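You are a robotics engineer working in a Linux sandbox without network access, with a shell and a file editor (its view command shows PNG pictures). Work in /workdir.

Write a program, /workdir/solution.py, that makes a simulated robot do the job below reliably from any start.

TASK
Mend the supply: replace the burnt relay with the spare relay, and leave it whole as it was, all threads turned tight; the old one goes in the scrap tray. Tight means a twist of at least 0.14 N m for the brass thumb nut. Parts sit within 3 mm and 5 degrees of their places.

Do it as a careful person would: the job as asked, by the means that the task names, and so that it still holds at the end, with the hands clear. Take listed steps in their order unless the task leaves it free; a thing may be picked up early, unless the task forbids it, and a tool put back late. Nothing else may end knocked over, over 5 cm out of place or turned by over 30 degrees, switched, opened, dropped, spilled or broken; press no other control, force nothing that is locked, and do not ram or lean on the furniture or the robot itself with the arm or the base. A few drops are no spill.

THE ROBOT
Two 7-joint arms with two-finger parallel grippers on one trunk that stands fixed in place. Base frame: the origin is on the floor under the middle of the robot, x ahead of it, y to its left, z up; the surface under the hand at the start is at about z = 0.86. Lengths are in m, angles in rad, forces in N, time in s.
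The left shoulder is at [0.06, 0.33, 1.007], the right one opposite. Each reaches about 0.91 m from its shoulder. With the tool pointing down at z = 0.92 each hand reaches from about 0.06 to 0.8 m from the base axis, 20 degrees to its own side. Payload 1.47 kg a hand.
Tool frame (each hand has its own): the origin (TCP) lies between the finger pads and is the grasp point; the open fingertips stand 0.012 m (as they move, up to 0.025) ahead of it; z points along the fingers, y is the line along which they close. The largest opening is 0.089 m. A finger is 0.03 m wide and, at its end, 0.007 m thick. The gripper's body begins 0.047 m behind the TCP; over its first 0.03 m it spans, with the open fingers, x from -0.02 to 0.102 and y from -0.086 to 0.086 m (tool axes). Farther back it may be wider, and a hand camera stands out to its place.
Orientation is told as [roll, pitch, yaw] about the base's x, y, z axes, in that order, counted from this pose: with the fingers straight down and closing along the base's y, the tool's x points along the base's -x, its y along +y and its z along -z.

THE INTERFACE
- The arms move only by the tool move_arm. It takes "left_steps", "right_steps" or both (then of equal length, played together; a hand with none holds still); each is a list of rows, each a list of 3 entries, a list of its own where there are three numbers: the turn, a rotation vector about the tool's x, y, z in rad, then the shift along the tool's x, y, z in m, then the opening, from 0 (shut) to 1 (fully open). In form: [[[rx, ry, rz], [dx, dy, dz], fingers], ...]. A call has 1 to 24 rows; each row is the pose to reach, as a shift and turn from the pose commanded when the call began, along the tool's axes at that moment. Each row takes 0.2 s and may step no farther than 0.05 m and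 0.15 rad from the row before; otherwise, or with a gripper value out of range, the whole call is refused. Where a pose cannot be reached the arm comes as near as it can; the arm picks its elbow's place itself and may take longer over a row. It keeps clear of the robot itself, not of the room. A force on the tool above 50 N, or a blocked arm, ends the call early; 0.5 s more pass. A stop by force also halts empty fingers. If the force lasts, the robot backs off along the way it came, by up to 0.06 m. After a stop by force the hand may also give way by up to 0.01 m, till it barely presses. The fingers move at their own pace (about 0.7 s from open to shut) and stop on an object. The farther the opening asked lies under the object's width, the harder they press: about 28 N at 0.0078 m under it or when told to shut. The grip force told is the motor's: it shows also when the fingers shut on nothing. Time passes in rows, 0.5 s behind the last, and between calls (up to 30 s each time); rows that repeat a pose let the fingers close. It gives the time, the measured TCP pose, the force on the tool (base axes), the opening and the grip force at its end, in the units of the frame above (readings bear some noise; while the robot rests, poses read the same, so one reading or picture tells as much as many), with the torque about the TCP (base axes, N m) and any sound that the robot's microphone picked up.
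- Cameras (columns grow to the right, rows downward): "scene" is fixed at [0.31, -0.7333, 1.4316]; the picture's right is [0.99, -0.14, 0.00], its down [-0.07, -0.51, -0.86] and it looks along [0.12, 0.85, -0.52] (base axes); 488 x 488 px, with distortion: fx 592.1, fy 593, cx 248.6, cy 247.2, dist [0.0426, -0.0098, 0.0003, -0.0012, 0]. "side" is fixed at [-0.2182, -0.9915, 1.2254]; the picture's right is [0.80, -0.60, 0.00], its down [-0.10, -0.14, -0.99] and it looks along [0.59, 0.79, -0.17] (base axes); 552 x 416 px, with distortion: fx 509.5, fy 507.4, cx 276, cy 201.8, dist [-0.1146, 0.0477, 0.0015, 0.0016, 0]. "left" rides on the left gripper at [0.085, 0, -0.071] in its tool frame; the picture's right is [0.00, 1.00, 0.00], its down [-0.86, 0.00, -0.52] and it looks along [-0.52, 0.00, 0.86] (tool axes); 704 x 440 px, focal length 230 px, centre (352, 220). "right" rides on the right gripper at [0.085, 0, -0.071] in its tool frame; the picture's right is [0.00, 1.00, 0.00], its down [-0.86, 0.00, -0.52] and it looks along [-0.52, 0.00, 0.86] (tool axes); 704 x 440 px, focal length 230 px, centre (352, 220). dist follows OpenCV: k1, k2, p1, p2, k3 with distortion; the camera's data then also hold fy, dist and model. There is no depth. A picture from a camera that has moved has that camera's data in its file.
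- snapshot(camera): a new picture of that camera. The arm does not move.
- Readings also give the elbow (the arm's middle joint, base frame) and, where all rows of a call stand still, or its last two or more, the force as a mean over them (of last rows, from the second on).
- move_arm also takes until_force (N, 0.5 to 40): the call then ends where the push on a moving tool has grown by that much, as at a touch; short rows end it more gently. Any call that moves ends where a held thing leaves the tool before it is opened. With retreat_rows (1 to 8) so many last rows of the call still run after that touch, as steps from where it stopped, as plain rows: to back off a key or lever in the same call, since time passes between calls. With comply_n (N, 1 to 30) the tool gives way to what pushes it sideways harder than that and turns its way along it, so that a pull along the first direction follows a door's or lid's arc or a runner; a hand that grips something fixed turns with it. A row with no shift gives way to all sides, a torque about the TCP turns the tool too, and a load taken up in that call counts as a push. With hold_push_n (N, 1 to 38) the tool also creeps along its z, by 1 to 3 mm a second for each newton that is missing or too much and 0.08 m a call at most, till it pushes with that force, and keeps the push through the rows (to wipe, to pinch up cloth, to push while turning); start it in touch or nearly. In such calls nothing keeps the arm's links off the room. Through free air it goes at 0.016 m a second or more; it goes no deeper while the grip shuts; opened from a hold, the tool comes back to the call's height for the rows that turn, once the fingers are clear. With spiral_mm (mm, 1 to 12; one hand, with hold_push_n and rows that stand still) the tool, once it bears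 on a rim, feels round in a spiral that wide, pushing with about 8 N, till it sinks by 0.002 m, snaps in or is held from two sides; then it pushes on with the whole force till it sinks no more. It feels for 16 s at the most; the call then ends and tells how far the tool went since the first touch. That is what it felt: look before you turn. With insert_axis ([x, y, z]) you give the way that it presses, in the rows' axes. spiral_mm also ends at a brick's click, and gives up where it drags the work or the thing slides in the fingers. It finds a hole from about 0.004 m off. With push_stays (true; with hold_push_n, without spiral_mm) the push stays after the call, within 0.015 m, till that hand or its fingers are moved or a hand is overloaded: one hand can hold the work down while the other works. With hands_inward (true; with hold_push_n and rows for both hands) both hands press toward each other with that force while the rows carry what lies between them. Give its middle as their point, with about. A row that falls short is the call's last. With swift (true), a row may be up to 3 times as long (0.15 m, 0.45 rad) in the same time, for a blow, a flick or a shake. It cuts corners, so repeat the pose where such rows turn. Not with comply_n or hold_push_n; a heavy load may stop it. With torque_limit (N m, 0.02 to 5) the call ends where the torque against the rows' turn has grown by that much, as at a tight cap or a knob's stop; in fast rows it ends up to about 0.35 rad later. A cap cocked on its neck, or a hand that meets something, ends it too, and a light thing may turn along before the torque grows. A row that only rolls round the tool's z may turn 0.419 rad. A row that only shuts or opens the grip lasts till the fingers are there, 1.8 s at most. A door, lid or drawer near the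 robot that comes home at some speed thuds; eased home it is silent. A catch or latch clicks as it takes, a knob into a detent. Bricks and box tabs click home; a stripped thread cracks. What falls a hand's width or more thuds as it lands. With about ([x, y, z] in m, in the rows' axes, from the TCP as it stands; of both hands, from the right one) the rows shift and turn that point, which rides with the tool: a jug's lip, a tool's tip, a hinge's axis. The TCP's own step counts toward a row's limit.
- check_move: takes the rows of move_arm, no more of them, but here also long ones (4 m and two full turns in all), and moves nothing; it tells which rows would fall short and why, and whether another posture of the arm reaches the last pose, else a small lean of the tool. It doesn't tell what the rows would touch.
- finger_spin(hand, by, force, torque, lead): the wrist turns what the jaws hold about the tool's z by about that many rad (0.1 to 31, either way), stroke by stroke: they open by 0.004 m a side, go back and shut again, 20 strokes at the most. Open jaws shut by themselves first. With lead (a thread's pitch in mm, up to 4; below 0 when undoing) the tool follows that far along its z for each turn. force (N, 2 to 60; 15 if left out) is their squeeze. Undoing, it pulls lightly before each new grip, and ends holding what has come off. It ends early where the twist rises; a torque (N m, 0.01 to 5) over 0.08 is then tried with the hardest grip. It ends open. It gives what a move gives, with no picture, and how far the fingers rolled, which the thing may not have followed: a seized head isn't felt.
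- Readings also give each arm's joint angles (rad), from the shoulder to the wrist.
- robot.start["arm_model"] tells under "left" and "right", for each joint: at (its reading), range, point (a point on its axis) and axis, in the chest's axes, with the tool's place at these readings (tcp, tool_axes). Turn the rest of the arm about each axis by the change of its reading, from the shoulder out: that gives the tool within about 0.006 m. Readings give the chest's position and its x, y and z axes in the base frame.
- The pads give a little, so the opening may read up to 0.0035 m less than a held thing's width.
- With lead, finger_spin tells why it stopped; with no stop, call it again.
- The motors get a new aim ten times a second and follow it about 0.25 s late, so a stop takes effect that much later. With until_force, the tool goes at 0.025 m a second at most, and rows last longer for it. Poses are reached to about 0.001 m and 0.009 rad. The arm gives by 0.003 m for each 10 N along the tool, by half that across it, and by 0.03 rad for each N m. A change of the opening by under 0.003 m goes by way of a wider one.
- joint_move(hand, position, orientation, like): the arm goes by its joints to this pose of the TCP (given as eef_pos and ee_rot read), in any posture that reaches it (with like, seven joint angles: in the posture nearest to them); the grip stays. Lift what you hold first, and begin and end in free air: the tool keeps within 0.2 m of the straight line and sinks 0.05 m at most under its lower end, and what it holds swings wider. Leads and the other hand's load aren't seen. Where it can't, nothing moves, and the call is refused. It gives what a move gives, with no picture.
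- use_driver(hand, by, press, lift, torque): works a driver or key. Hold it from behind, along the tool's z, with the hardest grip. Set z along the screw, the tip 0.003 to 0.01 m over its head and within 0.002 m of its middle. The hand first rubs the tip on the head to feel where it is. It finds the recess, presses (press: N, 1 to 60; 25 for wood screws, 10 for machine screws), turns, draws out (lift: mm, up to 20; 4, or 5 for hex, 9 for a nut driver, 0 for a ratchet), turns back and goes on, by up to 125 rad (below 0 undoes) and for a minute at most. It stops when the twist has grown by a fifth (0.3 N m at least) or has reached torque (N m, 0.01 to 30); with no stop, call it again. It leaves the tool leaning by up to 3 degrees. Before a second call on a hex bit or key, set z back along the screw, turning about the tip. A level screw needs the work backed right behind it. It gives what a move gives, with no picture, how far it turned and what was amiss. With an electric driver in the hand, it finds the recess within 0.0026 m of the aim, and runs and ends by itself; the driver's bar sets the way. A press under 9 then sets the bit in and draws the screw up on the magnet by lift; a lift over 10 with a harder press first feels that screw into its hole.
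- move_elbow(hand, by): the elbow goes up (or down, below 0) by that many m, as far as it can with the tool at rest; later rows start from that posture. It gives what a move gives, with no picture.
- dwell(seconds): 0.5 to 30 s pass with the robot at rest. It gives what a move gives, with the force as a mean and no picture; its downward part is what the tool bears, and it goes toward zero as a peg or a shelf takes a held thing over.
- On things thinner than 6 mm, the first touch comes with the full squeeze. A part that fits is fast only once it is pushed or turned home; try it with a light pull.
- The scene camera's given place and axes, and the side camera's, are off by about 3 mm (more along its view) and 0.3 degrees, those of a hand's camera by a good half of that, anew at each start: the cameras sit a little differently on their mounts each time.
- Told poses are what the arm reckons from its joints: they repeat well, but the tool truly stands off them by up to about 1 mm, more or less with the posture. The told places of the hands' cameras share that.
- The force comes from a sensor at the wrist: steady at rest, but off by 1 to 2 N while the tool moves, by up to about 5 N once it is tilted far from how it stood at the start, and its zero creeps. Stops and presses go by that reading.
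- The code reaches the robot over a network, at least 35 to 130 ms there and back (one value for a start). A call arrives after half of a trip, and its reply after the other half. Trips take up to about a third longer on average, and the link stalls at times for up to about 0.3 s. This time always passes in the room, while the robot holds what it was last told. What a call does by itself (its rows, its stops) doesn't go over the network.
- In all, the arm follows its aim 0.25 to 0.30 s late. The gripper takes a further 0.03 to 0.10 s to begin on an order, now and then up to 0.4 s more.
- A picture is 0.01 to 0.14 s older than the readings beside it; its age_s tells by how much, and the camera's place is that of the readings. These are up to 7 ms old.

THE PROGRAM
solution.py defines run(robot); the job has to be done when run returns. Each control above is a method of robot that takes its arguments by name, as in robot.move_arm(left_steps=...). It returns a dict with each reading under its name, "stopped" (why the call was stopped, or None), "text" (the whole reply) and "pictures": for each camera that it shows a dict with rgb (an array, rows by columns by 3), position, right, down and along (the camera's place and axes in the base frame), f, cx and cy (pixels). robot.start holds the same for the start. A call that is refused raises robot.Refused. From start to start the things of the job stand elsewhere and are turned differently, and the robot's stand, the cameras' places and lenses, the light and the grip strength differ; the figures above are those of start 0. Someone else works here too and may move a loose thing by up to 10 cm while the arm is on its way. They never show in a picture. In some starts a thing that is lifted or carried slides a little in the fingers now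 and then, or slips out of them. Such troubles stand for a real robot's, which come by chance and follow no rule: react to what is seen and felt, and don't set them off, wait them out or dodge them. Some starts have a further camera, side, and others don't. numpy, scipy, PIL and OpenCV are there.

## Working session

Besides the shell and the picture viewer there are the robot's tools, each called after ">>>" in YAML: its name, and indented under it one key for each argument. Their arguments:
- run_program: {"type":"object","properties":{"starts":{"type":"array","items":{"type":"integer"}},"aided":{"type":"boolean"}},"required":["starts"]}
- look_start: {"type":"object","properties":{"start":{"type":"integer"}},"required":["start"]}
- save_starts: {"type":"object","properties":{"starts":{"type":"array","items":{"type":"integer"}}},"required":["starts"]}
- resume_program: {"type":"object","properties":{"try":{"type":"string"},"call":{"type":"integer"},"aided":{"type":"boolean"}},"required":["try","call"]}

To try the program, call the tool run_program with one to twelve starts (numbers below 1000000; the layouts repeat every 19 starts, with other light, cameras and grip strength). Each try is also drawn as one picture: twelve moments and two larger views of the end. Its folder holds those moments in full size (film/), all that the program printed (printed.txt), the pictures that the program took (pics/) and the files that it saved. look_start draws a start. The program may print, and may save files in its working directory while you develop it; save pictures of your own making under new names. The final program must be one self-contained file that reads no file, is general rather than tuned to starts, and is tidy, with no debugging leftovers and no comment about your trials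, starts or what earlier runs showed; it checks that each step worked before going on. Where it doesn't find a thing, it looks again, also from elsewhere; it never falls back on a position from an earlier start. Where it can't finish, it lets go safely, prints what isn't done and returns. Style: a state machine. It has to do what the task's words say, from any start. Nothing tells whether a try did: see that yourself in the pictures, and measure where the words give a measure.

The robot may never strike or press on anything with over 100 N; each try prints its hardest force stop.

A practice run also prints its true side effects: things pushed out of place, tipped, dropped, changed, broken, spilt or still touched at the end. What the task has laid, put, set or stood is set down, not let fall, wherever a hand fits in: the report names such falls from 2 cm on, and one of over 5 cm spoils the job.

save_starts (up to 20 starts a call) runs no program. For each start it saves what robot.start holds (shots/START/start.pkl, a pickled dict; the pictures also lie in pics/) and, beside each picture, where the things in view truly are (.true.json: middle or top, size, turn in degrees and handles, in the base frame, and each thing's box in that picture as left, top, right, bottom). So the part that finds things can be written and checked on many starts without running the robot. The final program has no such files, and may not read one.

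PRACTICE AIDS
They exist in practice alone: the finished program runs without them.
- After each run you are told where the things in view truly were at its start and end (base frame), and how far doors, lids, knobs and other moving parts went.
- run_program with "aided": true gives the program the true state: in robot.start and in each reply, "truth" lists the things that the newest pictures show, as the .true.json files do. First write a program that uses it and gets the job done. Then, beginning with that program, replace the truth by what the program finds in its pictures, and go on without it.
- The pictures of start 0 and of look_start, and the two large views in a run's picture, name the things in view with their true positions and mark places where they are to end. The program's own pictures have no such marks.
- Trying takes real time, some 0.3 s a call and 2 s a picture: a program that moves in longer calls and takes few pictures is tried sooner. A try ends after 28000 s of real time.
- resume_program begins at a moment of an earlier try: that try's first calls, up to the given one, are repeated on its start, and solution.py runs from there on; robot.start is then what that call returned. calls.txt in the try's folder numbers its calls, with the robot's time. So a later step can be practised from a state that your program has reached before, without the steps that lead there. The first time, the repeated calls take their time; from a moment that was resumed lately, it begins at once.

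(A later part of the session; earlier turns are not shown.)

```bash
cd /workdir && cat src/e_arm.py src/f_parts.py
```

```text
# ----------------------------------------------------------------------- arms

HOVER = 0.985           # the height of the TCP at which an empty hand clears all on the bench
HEADROOM = 0.953        # and the height at which what it carries does
FULL_STRETCH = 0.643    # from shoulder to wrist
EASY_STRETCH = 0.630
LEAST_STRETCH = 0.215
FULL_TWIST = 2.9        # of the wrist, counted from where the camera is on the far side
UPPER_ARM, FOREARM, WRIST_DROP, WRIST_OFFSET = 0.2977, 0.3512, 0.247, 0.076


class Setback(Exception):
    """A step did not work out."""


class Arm:
    """One arm with its gripper and its camera."""

    def __init__(self, robot, name, readings):
        self.robot, self.name, self.readings = robot, name, readings
        self.shoulder = SHOULDER[name]
        self.opening = FULL_OPENING     # as ordered
        self.mount = None               # the camera's true place against its told one
        self.load = None                # the part in the fingers
        self.grasp = None               # the tool's pose in that part's frame
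        self.parked = False

    @property
    def tool(self):
        turn = Rotation.from_euler("xyz", self.readings[f"{self.name}_ee_rot"]).as_rotvec()
        return pose(self.readings[f"{self.name}_eef_pos"], turn) @ DOWN

    @property
    def width(self):
        return self.readings[f"{self.name}_gripper_width"]

    @property
    def push(self):
        """The upward force on the tool."""
        return self.readings[f"{self.name}_ft_force"][2]

    @property
    def twisting(self):
        """The twist on the tool, counter-clockwise as seen from above."""
        return self.readings[f"{self.name}_moment"][2]

    @property
    def held(self):
        """The pose of the part in the fingers."""
        return self.tool @ inverse(self.grasp)

    @property
    def cruise(self):
        """The height at which the hand clears all on the bench with what it holds."""
        hanging = self.tool[2, 3] - self.load.kind.shape.bottom(self.held) if self.load else 0.0
        return max(HOVER, HEADROOM + hanging)

    def call(self, control, **arguments):
        try:
            reply = getattr(self.robot, control)(**arguments)
        except self.robot.Refused as refusal:
            raise Setback(f"{control} was refused: {refusal}") from refusal
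        self.readings.update(reply)
        if self.load and self.width < self.load.width(self.grasp) - 0.005:
            part = self.unload(Status.LOST)
            self.rest()
            self.set_fingers(0.035)
            raise Setback(f"the {part.name} slipped out of the fingers")
        return reply

    def take(self, part, where):
        """Note that a part at this pose is in the hand.  The pads have brought it to their middle."""
        held = inverse(self.tool) @ where
        self.grasp = inverse(shifted(held, y=-carry(held, part.kind.shape.centre)[1]))
        self.load, part.status = part, Status.HELD

    def unload(self, status):
        """Note that the held part leaves the hand where it is now, and return it."""
        part = self.load
        part.pose, part.status = self.held, status
        self.load = self.grasp = None
        return part

    # What the arm can reach.

    def azimuth(self, tool):
        return math.atan2(tool[1, 3] - self.shoulder[1], tool[0, 3] - self.shoulder[0])

    def twist(self, tool):
        return wrap(yaw_of(tool) - self.azimuth(tool) - math.pi)

    def with_twist(self, position, twist):
        """The pose of the tool that points down at this place, with the wrist so turned."""
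        return level(*position, twist + self.azimuth(pose(position)) + math.pi) @ DOWN

    def wrist(self, tool):
        along = tool[:3, 2]
        flange = tool[:3, 3] - WRIST_DROP * along - self.shoulder
        outward = flange - (flange @ along) * along
        return flange - WRIST_OFFSET * outward / np.linalg.norm(outward)

    def stretch(self, tool):
        return float(np.linalg.norm(self.wrist(tool)))

    def strain(self, tool):
        """How unwelcome it is to work at this pose; infinite where it cannot be done."""
        stretch = max(self.stretch(tool), self.stretch(at_height(tool, HOVER)))
        crowding = tool[1, 3] * -np.sign(self.shoulder[1])      # on the other arm's side
        if not LEAST_STRETCH < stretch < FULL_STRETCH or abs(self.twist(tool)) > FULL_TWIST or crowding > 0.21:
            return math.inf
        return max(0.0, stretch - EASY_STRETCH) * 200

    def within_reach(self, tool):
        """The pose, drawn in toward the shoulder as far as it has to be."""
        while self.stretch(tool) > FULL_STRETCH:
            tool = shifted(tool, *-0.002 * heading(self.azimuth(tool)))
        return tool

    def posture(self, tool):
        """Joint angles with the elbow upright, which keeps it off the wall and the other arm."""
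        wrist = self.wrist(tool)
        span = min(np.linalg.norm(wrist), 0.648)
        bend = math.acos((UPPER_ARM ** 2 + FOREARM ** 2 - span ** 2) / (2 * UPPER_ARM * FOREARM))
        lift = math.acos((UPPER_ARM ** 2 + span ** 2 - FOREARM ** 2) / (2 * UPPER_ARM * span))
        second = math.atan2(math.hypot(*wrist[:2]), wrist[2]) - lift - 0.177
        fourth = math.pi + 0.4 - bend
        azimuth = self.azimuth(tool)
        sixth = math.pi - second - fourth + math.asin(tool[:2, 2] @ heading(azimuth))
        last = self.twist(tool) * (1 if self.name == "left" else -1)
        return [-azimuth, second, 0.0, fourth, 0.0, sixth, last]

    # Moving.

    def play(self, steps, **options):
        """Run poses, each told in the frame of the tool as it stands."""
        rows = [[turn_of(step).tolist(), step[:3, 3].tolist(), self.opening / FULL_OPENING]
                for step in steps]
        self.parked = False
        return self.call("move_arm", **{f"{self.name}_steps": rows}, **options)

    def move(self, target, step=0.03, **options):
        """Go straight to a nearby pose."""
        change = inverse(self.tool) @ target
        shift, turn = change[:3, 3], turn_of(change)
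        count = max(1, math.ceil(np.linalg.norm(shift) / step), math.ceil(np.linalg.norm(turn) / 0.12))
        count = min(count, 24)
        return self.play([pose(shift * k / count, turn * k / count)
                          for k in range(1, count + 1)], **options)

    def rise(self, height, step=0.03, **options):
        """Go up or down by so much, and leave the aim otherwise as it is."""
        return self.move(shifted(self.tool, z=height), step, **options)

    def feel_down(self, depth, force=3.0):
        """Sink gently by this depth at the most; true if something was touched."""
        return self.rise(-depth, 0.0015, until_force=force)["stopped"] is not None

    def feel_round(self, force, millimetres):
        """Feel for a hole in a spiral and press home with this force; true if one was found."""
        reply = self.play([np.eye(4)] * 2, hold_push_n=force, spiral_mm=millimetres)
        return "it sank" in reply["text"]

    def ease_to(self, target, tolerance=0.0004):
        """Come down onto a pose in short steps, each of which mends what is left of the error."""
        for height in (0.004, 0.002, 0.0, 0.0, 0.0):
            self.move(shifted(target, z=height), 0.015)
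            turned = abs(wrap(yaw_of(self.tool) - yaw_of(target)))
            if height == 0 and apart(self.tool, target) < tolerance and turned < 10 * tolerance:
                break

    def withdraw(self):
        if self.tool[2, 3] < self.cruise - 0.004:
            self.move(self.within_reach(at_height(self.tool, self.cruise)))

    def hover(self, target):
        """Go to the place over a pose, or as near to it as the arm reaches."""
        self.travel(self.within_reach(at_height(target, self.cruise)))

    def travel(self, target):
        """Go to a pose at or above the cruising height, by legs short enough to be straight."""
        self.withdraw()
        start = self.tool
        twists = (np.clip(self.twist(start), -3.0, 3.0), np.clip(self.twist(target), -3.0, 3.0))
        distance = np.linalg.norm(target[:3, 3] - start[:3, 3])
        if distance < 0.04 and abs(twists[1] - twists[0]) < 0.3:
            self.move(target)
        else:
            legs = max(1, math.ceil(distance / 0.15))
            for share in np.arange(1, legs + 1) / legs:
                position = start[:3, 3] + share * (target[:3, 3] - start[:3, 3])
                via = self.with_twist(position, twists[0] + share * (twists[1] - twists[0]))
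                self._swing(target if share == 1 else self.within_reach(via))
        if np.linalg.norm(self.tool[:3, 3] - target[:3, 3]) > 0.01:
            raise Setback(f"the {self.name} hand did not get where it was sent")

    def _swing(self, target):
        self.parked = False
        angles = Rotation.from_matrix((target @ DOWN)[:3, :3]).as_euler("xyz")
        self.call("joint_move", hand=self.name, position=target[:3, 3].tolist(),
                  orientation=angles.tolist(), like=self.posture(target))

    def park(self):
        """Hold the hand high on its own side, looking at the bench."""
        if not self.parked:
            side = np.sign(self.shoulder[1])
            self.travel(self.with_twist((0.40, 0.34 * side, 1.27), 2.4 * side))
            self.parked = True

    def roll(self, angle, lead=0.0, **options):
        """Turn about the tool's axis, clockwise as seen from above, and advance along it."""
        count = max(1, math.ceil(abs(angle) / 0.41))
        return self.play([pose((0, 0, lead * k / count), (0, 0, angle * k / count))
                          for k in range(1, count + 1)], **options)

    def set_fingers(self, opening):
        self.opening = min(opening, FULL_OPENING)
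        self.play([np.eye(4)])

    def rest(self):
        self.call("dwell", seconds=0.5)

    # Looking.

    def view(self, picture):
        return View(picture, self.mount, self.width, self.tool)

    def look(self):
        if not self.parked:
            self.rest()
        return self.view(self.call("snapshot", camera=self.name)["pictures"][self.name])


# ---------------------------------------------------------------------- parts

class Status(Enum):
    FITTED = auto()     # at its place in the supply
    HELD = auto()
    LOOSE = auto()      # lying at a known place
    LOST = auto()       # fallen or moved, and not yet found again
    SCRAPPED = auto()


def open_box(size, wall, floor):
    length, width, height = size
    return ([block((length, width, floor))]
            + [block((wall, width, height), x=side * (length - wall) / 2) for side in (-1, 1)]
            + [block((length, wall, height), y=side * (width - wall) / 2) for side in (-1, 1)])


# What the hand has to keep clear of in and on the case.
CASE_BLOCKS = (
    open_box(CASE, WALL, 0.007)
    + [block((0.022, 0.018, CASE[2]), side * 0.088) for side in (-1, 1)]            # lugs
    + [block((0.005, 0.005, STUD_TOP), side * STUD_X) for side in (-1, 1)]
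    + [block((0.04, 0.014, 0.04), side * 0.05, -side * 0.067) for side in (-1, 1)]  # terminals
    + [block((0.062, 0.060, 0.050), -0.047, 0.018),                                 # transformer
       block((0.042, 0.020, 0.042), -0.044, -0.037),                                # capacitors
       block((0.025, 0.032, SOCKET[2] + PINS), SOCKET[0])])

PAD_WIDTH = 0.030
FINGER_ROOM = 0.014     # how much wider than a part the fingers open
TIPPING_LEAN = 1.1      # of the hand that takes a part in order to turn it up


def hand_points(opening):
    """Points all over the low parts of the gripper and its camera, in the tool's frame."""
    tip = fingertip_lead(opening)
    finger = [(x, opening / 2 + share * (0.007 + max(0.0, 0.25 * back - 0.002)), tip - back)
              for x in np.linspace(-0.5, 0.5, 5) * PAD_WIDTH for share in (0, 1)
              for back in np.arange(0, 0.07, 0.006)]
    body = [(x, y, -0.047) for x in (-0.02, 0.0, 0.02) for y in np.arange(0, 0.076, 0.0125)]
    body += [(x, y, -0.047) for x in np.arange(0.042, 0.103, 0.015) for y in (0.0, 0.015, 0.03)]
    wrist = [(0.045 * x, 0.045 * abs(y), z) for x, y in circle(1, 8) for z in (-0.1, -0.15, -0.2)]
    half = np.array(finger + body + wrist)
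    return np.vstack([half, half * (1, -1, 1)])


# How the hand may stand to a part: its lean, and its shift across the pads.
STANCES = ([(lean, 0.0) for lean in (0.0, -0.2, 0.2, -0.35, 0.35, -0.5, 0.5)]
           + [(0.0, -0.009), (0.0, 0.009)])


class Part:
    """A thing to be handled.  seat is its place in the supply's frame, where it has one."""

    SIDES = 4           # from which it can be gripped
    GRIP = 0.0          # the height of the TCP in the part's frame when it is held squarely
    SEAT_PLAY = 0.002   # how high over its seat it may be, and still count as being there

    def __init__(self, name, kind, blocks, status, seat=None):
        self.name, self.kind, self.blocks, self.status, self.seat = name, kind, blocks, status, seat
        self.finder = kind      # for when it may lie any way up
        self.size = np.ptp(np.vstack(blocks), axis=0)
        cells = Grid(-self.size[:2] / 2, self.size[:2] / 2 + 1e-6, self.size[0] / 10).points
        self.footprint = np.insert(cells.reshape(-1, 2), 2, 0.0, axis=1)
        self.pose = None
        self.just_found = False
        self.blocked = []       # the tool's poses that could not be reached at it

    @property
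    def centre(self):
        return carry(self.pose, self.kind.shape.centre)

    @property
    def quarters(self):
        """By how many quarter turns it is tipped over."""
        return round(2 * math.acos(np.clip(self.pose[2, 2], -1, 1)) / math.pi)

    @property
    def bottom(self):
        return self.kind.shape.bottom(self.pose)

    def lying(self, where):
        """A copy at another pose, to plan with."""
        part = copy.copy(self)
        part.pose = where
        return part

    def width(self, grasp):
        """Between the pads; the last block is the one that is gripped."""
        return np.ptp(self.blocks[-1], axis=0)[np.argmax(np.abs(grasp[:3, 1]))]

    def is_square(self, grasp):
        """Whether a grasp is good enough to fit the part with."""
        return grasp[2, 2] < -0.995 and math.dist(grasp[:3, 3], (0, 0, self.GRIP)) < 0.005

    def from_above(self, stances):
        """Grasps all round the part's top, which lean about the middle of the pads."""
        pads = pose((0, 0, 0.012))
        return [level(0, 0, self.GRIP, 2 * math.pi * k / self.SIDES) @ DOWN
                @ pads @ pose((shift, 0, 0), (0, lean, 0)) @ inverse(pads)
                for lean, shift in stances for k in range(self.SIDES)]

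    def pinch(self, closing, lean, shift=0.0):
        """A grasp on the part as it lies, with the lower corner of the pads just off the ground."""
        along = closing * closing[2] - UP
        along /= np.linalg.norm(along)
        tool = np.eye(4)
        tool[:3, :3] = np.column_stack([np.cross(closing, along), closing, along])
        tool = tool @ pose(turn=(0, lean, 0))
        across = tool[:3, 0] * (1 if tool[2, 0] >= 0 else -1)
        corner = self.centre - across * PAD_WIDTH * max(0.0, 0.5 - abs(lean) / 1.6)
        corner[2] = max(self.centre[2] - 0.012, self.bottom + 0.002 + 0.02 * abs(closing[2]))
        tool[:3, 3] = corner + across * PAD_WIDTH / 2 - tool[:3, 2] * fingertip_lead(0.022)
        return inverse(self.pose) @ tool @ pose((shift, 0, 0))

    def pinches(self):
        closings = [self.pose[:3, :2] @ way for way in circle(1, self.SIDES)]
        closings += [self.pose[:3, 2], -self.pose[:3, 2]]
        return [self.pinch(closing, *stance)
                for closing in closings if abs(closing[2]) < 0.6 for stance in STANCES]

    def tipping(self, azimuth):
        """The grasp for a quarter turn away from an arm at this azimuth, and where the part ends."""
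        rightward = np.append(heading(azimuth - math.pi / 2), 0.0)
        closing = max((self.pose[:3, :2] @ way for way in circle(1, self.SIDES)), key=rightward.dot)
        turned = pose(self.centre, -closing * math.pi / 2) @ shifted(self.pose, *-self.centre)
        return self.pinch(closing, TIPPING_LEAN), shifted(turned, z=BENCH - self.lying(turned).bottom)


class Cover(Part):
    SIDES, GRIP = 2, 0.030

    def __init__(self):
        super().__init__("cover", THE_COVER, [block(COVER), block(HANDLE, z=COVER[2])],
                         Status.FITTED, level(0, 0, CASE[2]))
        self.finder = THE_HANDLE

    def grasps(self):
        return self.from_above(STANCES[:5])


class Relay(Part):
    GRIP = 0.047

    def __init__(self, name, kind, status):
        super().__init__(name, kind, [block(RELAY)], status, level(*SOCKET))

    def grasps(self):
        standing = self.from_above(STANCES) if self.quarters == 0 else []
        return standing + (self.pinches() if self.pose[2, 2] < 0.98 else [])


class Nut(Part):
    SIDES, GRIP, SEAT_PLAY = 16, 0.0275, 0.008

    def __init__(self, side):
        super().__init__("nut", A_NUT, [block((2 * NUT_RADIUS, 2 * NUT_RADIUS, NUT_HEIGHT))],
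                         Status.FITTED, level(side * STUD_X, 0, CASE[2] + COVER[2]))
        self.rise = 0.0         # how far up its stud it is
        self.tight = True

    def grasps(self):
        if self.pose[2, 2] < 0.98:
            return self.pinches()
        return self.from_above(STANCES[:1] + STANCES[-2:]) + self.pinches()
```

```bash
cd /workdir && cat src/g_bench.py
```

```text
# -------------------------------------------------------------- the workbench

ALL_ROUND = (-2.3, -0.8, 0.8, 2.3)      # the wrist's twists for looking from all sides


class Workbench:
    """What is where, and the looking and handling that all steps of the job share."""

    def __init__(self, robot):
        readings = dict(robot.start)
        self.arms = [Arm(robot, name, readings) for name in HANDS]
        self.active = self.arms[0]
        self.map = BenchMap()
        self.supply = None
        self.cover = Cover()
        self.nuts = [Nut(1), Nut(-1)]
        self.burnt = Relay("burnt relay", THE_BURNT, Status.FITTED)
        self.spare = Relay("spare relay", THE_SPARE, Status.LOOSE)
        self.tray = Part("scrap tray", THE_TRAY, open_box(TRAY, 0.005, TRAY_FLOOR), Status.LOOSE)
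        self.parts = [self.cover, *self.nuts, self.burnt, self.spare, self.tray]
        self.cover_place = None         # kept free for the cover

    @property
    def closed(self):
        return self.cover.status is Status.FITTED

    def place_supply(self, where):
        """Note where the supply stands, and with it all that is fitted to it."""
        if self.supply is not None and abs(wrap(yaw_of(where) - yaw_of(self.supply))) > math.pi / 2:
            where = where @ level(0, 0, 0, math.pi)
        self.supply = where
        for part in self.parts:
            if part.status is Status.FITTED:
                part.pose = self.seat_of(part)

    def seat_of(self, part):
        return levelled(self.supply @ part.seat, BENCH + part.seat[2, 3])

    def holder(self, part):
        return next((arm for arm in self.arms if arm.load is part), None)

    def others(self, part):
        """The other parts that lie about."""
        return [other for other in self.parts if other is not part
                and other.pose is not None and other.status not in (Status.HELD, Status.LOST)]

    def obstacles(self, part):
        """All else that stands about, each as a pose and its blocks."""
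        things = [(other.pose, other.blocks) for other in self.others(part)]
        return things + [(levelled(self.supply, BENCH), CASE_BLOCKS)]

    # Choosing a hand.

    def engage(self, arm):
        """Give the room over the bench to this arm, and make sure of its camera."""
        self.clear_for(arm)
        if arm.mount is None and self.supply is not None:
            self.calibrate(arm)
        return arm

    def clear_for(self, arm):
        for other in self.arms:
            if other is not arm:
                other.park()
        self.active = arm

    def nearest_arm(self, place):
        """The arm that best holds its hand over a point."""
        def shortfall(arm):
            tool = arm.with_twist((*place[:2], HOVER), 0.0)
            return min(arm.strain(tool), 50 + 100 * arm.stretch(tool)) + self.arms.index(arm)
        return min(self.arms, key=shortfall)

    def looking_arm(self, place):
        """The arm at work if it is laden or gets over a point, and else the one that does."""
        arm = self.active
        if arm.load or arm.strain(arm.with_twist((*place[:2], HOVER), 0.0)) < math.inf:
            return arm
        return self.nearest_arm(place)

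    def calibrate(self, arm):
        shape, base = (COVER_SHAPE, self.cover.seat) if self.closed else (CASE_SHAPE, np.eye(4))
        views = self.looks_round(arm, self.supply[:2, 3], (1.05, 1.01) * 2)
        for view in views:
            self.add_to_map(view)
        arm.mount = calibrate(shape, views, self.supply @ base)
        if arm.mount is None:
            self.find_supply(views)
            raise Setback(f"the supply was not where the {arm.name} camera looked for it")

    # Looking.

    def scene(self):
        return View(self.arms[0].call("snapshot", camera="scene")["pictures"]["scene"])

    def looks_round(self, arm, place, heights, distance=0.0):
        """Pictures of a place from all sides, with the hand drawn back by a distance."""
        arm.set_fingers(0.035)
        views = []
        for twist, height in zip(sorted(ALL_ROUND, reverse=bool(arm.twist(arm.tool) > 0)), heights):
            post = arm.with_twist((*place[:2], height), twist) @ pose((distance, 0, 0))
            arm.travel(arm.within_reach(post))
            views.append(arm.look())
        return views

    def add_to_map(self, view):
        tray = self.tray.pose[1, 3] if self.tray.pose is not None else -1.0
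        self.map.add(view, self.supply, max(tray + 0.06, self.supply[1, 3] + 0.14))

    def lookouts(self, last):
        """Pictures from one place after another, beginning over the last known one."""
        posts = [] if last is None else [(last[:2, 3], twist) for twist in (2.6, 1.3, 0, -1.3, -2.6)]
        posts += [((0.50, y), twist) for y in (-0.3, -0.05, 0.2) for twist in (2.6, 0.5, -1.6)]
        for (x, y), twist in posts:
            place = (np.clip(x, 0.35, 0.66), np.clip(y, -0.5, 0.3))
            arm = self.looking_arm(place)
            self.clear_for(arm)
            arm.travel(arm.within_reach(arm.with_twist((*place, 1.1), twist)))
            yield arm.look()

    def search(self, name, kind, z, last, views):
        """Find a thing that stands upright in these pictures, or else in new ones."""
        views, more = list(views), self.lookouts(last)
        while True:
            places = kind.agreed(views[-5:], z)
            if places:
                return places[0] if last is None else min(places, key=lambda p: apart(p, last))
            views.append(next(more, None))
            if views[-1] is None:
                raise Setback(f"the {name} is nowhere to be seen")

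    def find_supply(self, views):
        kind, z = (THE_COVER, BENCH + CASE[2]) if self.closed else (THE_CASE, BENCH)
        self.place_supply(levelled(self.search("supply", kind, z, self.supply, views), BENCH))

    def find_standing(self, part, views):
        part.pose = self.search(part.name, part.kind, BENCH, part.pose, views)

    def locate(self, part):
        """Find a part wherever it has come to lie, in ever wider circles."""
        taken = [other.centre for other in self.others(part) if other not in (self.tray, self.cover)]
        tried, views = list(taken), [self.scene()]
        for view in self.lookouts(part.pose):
            views.append(view)
            spots = part.finder.spots(views[-6:])
            for spot in sorted(spots, key=lambda point: math.dist(point, part.centre))[:3]:
                near = math.dist(spot[:2], part.centre[:2]) < 0.02 + 0.05 * len(views)
                borne = spot[2] < BENCH + 0.045 or gap_to(self.supply, CASE, spot) < 0.02
                if near and borne and all(math.dist(spot, other) > 0.015 for other in tried):
                    tried.append(spot)
                    where = self.examine(part, spot)
                    if where is not None and all(
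                            math.dist(part.lying(where).centre, other) > 0.01 for other in taken):
                        return where
        raise Setback(f"the {part.name} is nowhere to be seen")

    def examine(self, part, spot):
        """The pose of a part that lies about this point, any way up; None if it is not there."""
        arm = self.engage(self.looking_arm(spot))
        views = [view.among(self.obstacles(part))
                 for view in self.looks_round(arm, spot, [HOVER + 0.02] * 4, 0.02)]
        fit = part.finder.lying_at(views, spot)
        if fit is None:
            return None
        where = pins_down(views, fit.pose) if isinstance(part, Relay) else fit.pose
        return part.kind.shape.settled(where)

    def past_load(self, arm, view):
        """The picture without what the held part hides."""
        if not arm.load:
            return view
        low, high = block(arm.load.size + 0.004, z=-0.002)
        return view.without(carry(arm.held, corners(low, high)))

    def look_at_supply(self, arm):
        """Measure the supply's place from where the hand is, and return the picture."""
        view = arm.look()
        kind, base = (THE_COVER, self.cover.seat) if self.closed else (THE_CASE, np.eye(4))
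        fit = kind.near(self.past_load(arm, view), self.supply @ base, 0.014, 0.08, NEARLY_LEVEL)
        if not fit or fit.doubt > 0.0006:
            self.find_supply([self.scene(), view])
            raise Setback("the supply has moved")
        self.place_supply(fit.pose @ inverse(base))
        return view

    def look_at(self, part, arm):
        """Measure a part's place from where the hand is.  It is lost if it is not there."""
        if part.status is Status.FITTED:
            self.look_at_supply(arm)
            return
        view = self.past_load(arm, arm.look())
        fit = part.kind.near(view.among(self.obstacles(part)), part.pose, 0.015, 0.3)
        if fit:
            part.pose = fit.pose
        elif part is self.tray:
            self.find_standing(part, [self.scene(), view])
            raise Setback("the tray has moved")
        elif not part.just_found:
            part.status = Status.LOST
            raise Setback(f"the {part.name} is not where it was")

    def look_at_load(self, arm):
        """Measure how the held part sits in the fingers."""
        fit = arm.load.kind.near(arm.look(), arm.held, 0.004, 0.0, ANY_WAY)
        if fit:
            arm.grasp = inverse(fit.pose) @ arm.tool

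    # Planning.

    def clearance(self, part, tool, width):
        """How near the open hand comes to anything else; a gap under it counts sixfold."""
        points = carry(tool, hand_points(width + FINGER_ROOM))
        least = 6 * (points[:, 2].min() - BENCH)
        for where, blocks in self.obstacles(part):
            local = carry(inverse(where), points)[:, None]
            low, high = np.moveaxis(np.array(blocks), 1, 0)
            outside = np.maximum(low - local, local - high) * (1, 1, 6)
            gaps = np.linalg.norm(np.maximum(outside, 0), axis=2) + np.minimum(outside.max(2), 0)
            least = min(least, gaps.min())
        return least

    def awkwardness(self, part, arm, tool, grasp):
        """The cost of having the hand at this pose.  The camera is best on the robot's side."""
        cost = arm.strain(tool) + 0.3 * tool[0, 0] + 5 * tilt_of(tool)
        if cost < math.inf:
            gap = self.clearance(part, tool, part.width(grasp))
            cost += 400 * max(0.0, 0.012 - gap) + 5000 * max(0.0, 0.002 - gap)
        return cost

    def onward(self, part, arm, grasp, goals):
        """The best of the goals for a part that is held so, and the cost of going there."""
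        here = arm.twist(part.pose @ grasp if arm.load is not part else arm.tool)

        def cost(goal):
            tool = goal @ grasp
            if not (tilt_of(tool) < 0.6 if part is self.burnt else part.is_square(grasp)):
                return math.inf
            return arm.strain(tool) + 0.3 * tool[0, 0] + 0.15 * abs(arm.twist(tool) - here)
        best = min(goals, key=cost)
        return best, cost(best)

    def choose_grasp(self, part, goals):
        def cost(choice):
            arm, grasp = choice
            tool = part.pose @ grasp
            total = self.awkwardness(part, arm, tool, grasp)
            total += min(self.onward(part, arm, grasp, goals)[1], 5.0)
            total += 0.5 * (part.width(grasp) != part.width(DOWN)) + abs(grasp[2, 1])
            total += 3 * (part.quarters == 1 and grasp[2, 0] > 0.5)     # could not be laid to be turned
            total += 100 * abs((part.centre - tool[:3, 3]) @ tool[:3, 0])
            total += 20 * sum(np.allclose(tool, other, atol=0.1) for other in part.blocked)
            return total + (2 * (arm is not self.active) if part.just_found else self.arms.index(arm))
        best = min(((arm, grasp) for grasp in part.grasps() for arm in self.arms), key=cost)
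        if cost(best) == math.inf:
            raise Setback(f"the {part.name} is out of reach")
        return best

    def can_turn(self, part, arm, where, margin=0.0):
        """Whether an arm can give a part that lies so a quarter turn toward upright."""
        trial = part.lying(where)
        grasp, turned = trial.tipping(arm.azimuth(pose(trial.centre)))
        start, end = where @ grasp, shifted(turned @ grasp, z=0.012)
        return (trial.bottom < BENCH + 0.002 and turned[2, 2] - where[2, 2] > 0.9
                and abs(arm.twist(start)) < 0.35 and arm.strain(start) < math.inf
                and arm.stretch(start) > LEAST_STRETCH + margin
                and arm.stretch(shifted(end, z=0.02)) < FULL_STRETCH - margin
                and all(self.clearance(part, tool, part.width(grasp)) > 0.004 + margin / 2
                        for tool in (start, end)))

    def leeway(self, part, place, room):
        """By how much a place is farther from all else than it should be."""
        big = part is self.cover
        keep_off = [(other.pose, other.size, 0.045) for other in self.others(part)
                    if other.status is Status.LOOSE]
        keep_off.append((self.supply, (CASE[0], CASE[1] + 0.03), 0.02 if big else 0.045))
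        if not big and self.closed and self.spare.status is not Status.FITTED:
            keep_off.append((self.cover_place, COVER, 0.05))
        points = carry(place, part.footprint)
        return min([self.map.grid.read(room, points).min() - (0.012 if big else 0.025)]
                   + [gap_to(where, size, points).min() - gap for where, size, gap in keep_off])

    def free_place(self, part, arm, grasp, next_arm):
        """The handiest bare place for a part that one arm holds so and that the next will take.

        A part that is tipped over is laid with its top toward an arm that can turn it up.
        """
        def remoteness(cell):
            return 4 * math.dist(cell, part.centre[:2]) + 20 * max(0.0, cell[0] - self.supply[0, 3])

        room, cells = self.map.room(), self.map.grid.points[::4, ::4].reshape(-1, 2)
        to_turn = part.quarters > 0 and part is not self.burnt
        spins = part.SIDES if part.quarters else 8
        lies = [part.kind.shape.lie(part.quarters, 2 * math.pi * k / spins) for k in range(spins)]
        twist = arm.twist(part.pose @ grasp)
        best = (math.inf, None)
        for cell in sorted(cells[self.map.grid.read(room, cells) > 0.012], key=remoteness):
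            if remoteness(cell) - 0.3 > best[0]:
                break
            for taker, lie in product(self.arms if to_turn else [next_arm], lies):
                place = level(*cell, BENCH, taker.azimuth(level(*cell, 0))) @ lie
                tool, leeway = place @ grasp, self.leeway(part, place, room)
                cost = (remoteness(cell) + 30 * max(0.0, 0.025 - leeway) + 1000 * max(0.0, -leeway)
                        + 0.15 * abs(arm.twist(tool) - twist) + (taker is not next_arm)
                        + taker.strain(taker.with_twist(tool[:3, 3], 0.0)))
                if leeway < -0.01 or cost - 0.3 > best[0]:
                    continue
                if to_turn and not self.can_turn(part, taker, place, 0.008):
                    cost += 100
                if cost - 0.3 < best[0]:
                    cost += self.awkwardness(part, arm, tool, grasp)
                    best = min(best, (cost, place), key=lambda entry: entry[0])
        if best[1] is None:
            raise Setback(f"there is no free place for the {part.name}")
        return best[1]

    # Taking and putting.

    def descend(self, arm, target):
        if apart(arm.tool, target) > 0.004:
            arm.move(at_height(target, arm.tool[2, 3]))
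        if arm.move(target, 0.005, until_force=6.0)["stopped"]:
            raise Setback("something is in the hand's way")

    def over_case(self, arm, tool):
        """Hover with the hand turned as it is at this pose, where the camera sees all the case."""
        arm.travel(arm.within_reach(level(*self.supply[:2, 3], HOVER + 0.025, yaw_of(tool)) @ DOWN))

    def grip(self, part, goals):
        """Close the fingers on a part, with the hand that is best for going on to a goal."""
        arm, grasp = self.choose_grasp(part, goals)
        self.engage(arm).set_fingers(part.width(grasp) + FINGER_ROOM)
        if part is self.burnt and part.status is Status.FITTED:
            self.over_case(arm, part.pose @ grasp)
        else:
            arm.hover(part.pose @ grasp)
        self.look_at(part, arm)
        if part.status is Status.LOOSE and (part.pose @ grasp)[2, 3] < HOVER - 0.07:
            self.approach(arm, part, grasp, 0.05)
            self.look_at(part, arm)
        if arm.strain(part.pose @ grasp) == math.inf:
            raise Setback(f"the {part.name} has moved out of this hand's reach")
        self.close_on(arm, part, grasp)
        return arm

    def approach(self, arm, part, grasp, height):
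        """Come down to this height over a grasp."""
        try:
            self.descend(arm, shifted(part.pose @ grasp, z=height))
        except Setback:
            part.blocked.append(part.pose @ grasp)
            self.give_up_grasp(arm, part)
            raise

    def close_on(self, arm, part, grasp):
        self.approach(arm, part, grasp, 0.005)
        arm.ease_to(part.pose @ grasp, 0.0007)
        arm.set_fingers(0.0)
        if not -0.004 < arm.width - part.width(grasp) < 0.002:
            arm.set_fingers(max(arm.width + 0.006, part.width(grasp) + FINGER_ROOM))
            self.give_up_grasp(arm, part)
            raise Setback(f"the fingers did not close on the {part.name}")
        part.just_found, part.blocked = False, []
        arm.take(part, part.pose)

    def give_up_grasp(self, arm, part):
        if part.status is Status.LOOSE:
            part.status = Status.LOST
        arm.withdraw()

    def fetch(self, part, goals):
        """Get a part into a hand, and return that with a goal that it reaches.

        If it reaches none, the part is put aside to be taken anew, and there is no hand.
        """
        arm = self.holder(part) or self.grip(part, goals)
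        goal, cost = self.onward(part, arm, arm.grasp, goals)
        if cost < math.inf:
            return arm, goal
        self.put_aside(arm, self.nearest_arm(goals[0][:2, 3]))
        return None, None

    def put_aside(self, arm, next_arm):
        part = arm.load
        part.pose = arm.held
        self.set_down(arm, self.free_place(part, arm, arm.grasp, next_arm))
        if part.quarters:
            part.status = Status.LOST       # it may roll or topple
        else:
            self.look_at(part, arm)

    def start_afresh(self, arm, reason):
        """After a fit that failed, put the part aside to be examined and gripped anew."""
        part = arm.load
        self.put_aside(arm, arm)
        part.status = Status.LOST
        raise Setback(reason)

    def set_down(self, arm, place):
        """Lower the held part until it stands on something, and only then let go."""
        part = arm.load
        arm.hover(place @ arm.grasp)
        if part is self.cover:
            self.look_at_load(arm)
        self.land(arm, place)

    def land(self, arm, place):
        part, tool = arm.load, place @ arm.grasp
        ground = part.kind.shape.bottom(place)
        fingers = carry(tool, hand_points(arm.width))[:, 2].min()
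        tool = shifted(tool, z=max(0.0, ground - fingers))
        if apart(arm.tool, tool) > 0.004:
            arm.move(at_height(tool, arm.tool[2, 3]))
        touched = arm.move(shifted(tool, z=0.008), 0.005, until_force=5.0)["stopped"]
        if not (touched or arm.feel_down(0.02)) or arm.tool[2, 3] - tool[2, 3] > 0.015:
            self.map.strike(place)
            raise Setback(f"the {part.name} found no footing")
        self.let_go(arm, Status.LOOSE)
        part.pose = shifted(place, *(part.pose - place)[:2, 3])

    def let_go(self, arm, status):
        opening = arm.width + FINGER_ROOM
        arm.unload(status)
        arm.set_fingers(opening)
        arm.withdraw()
```

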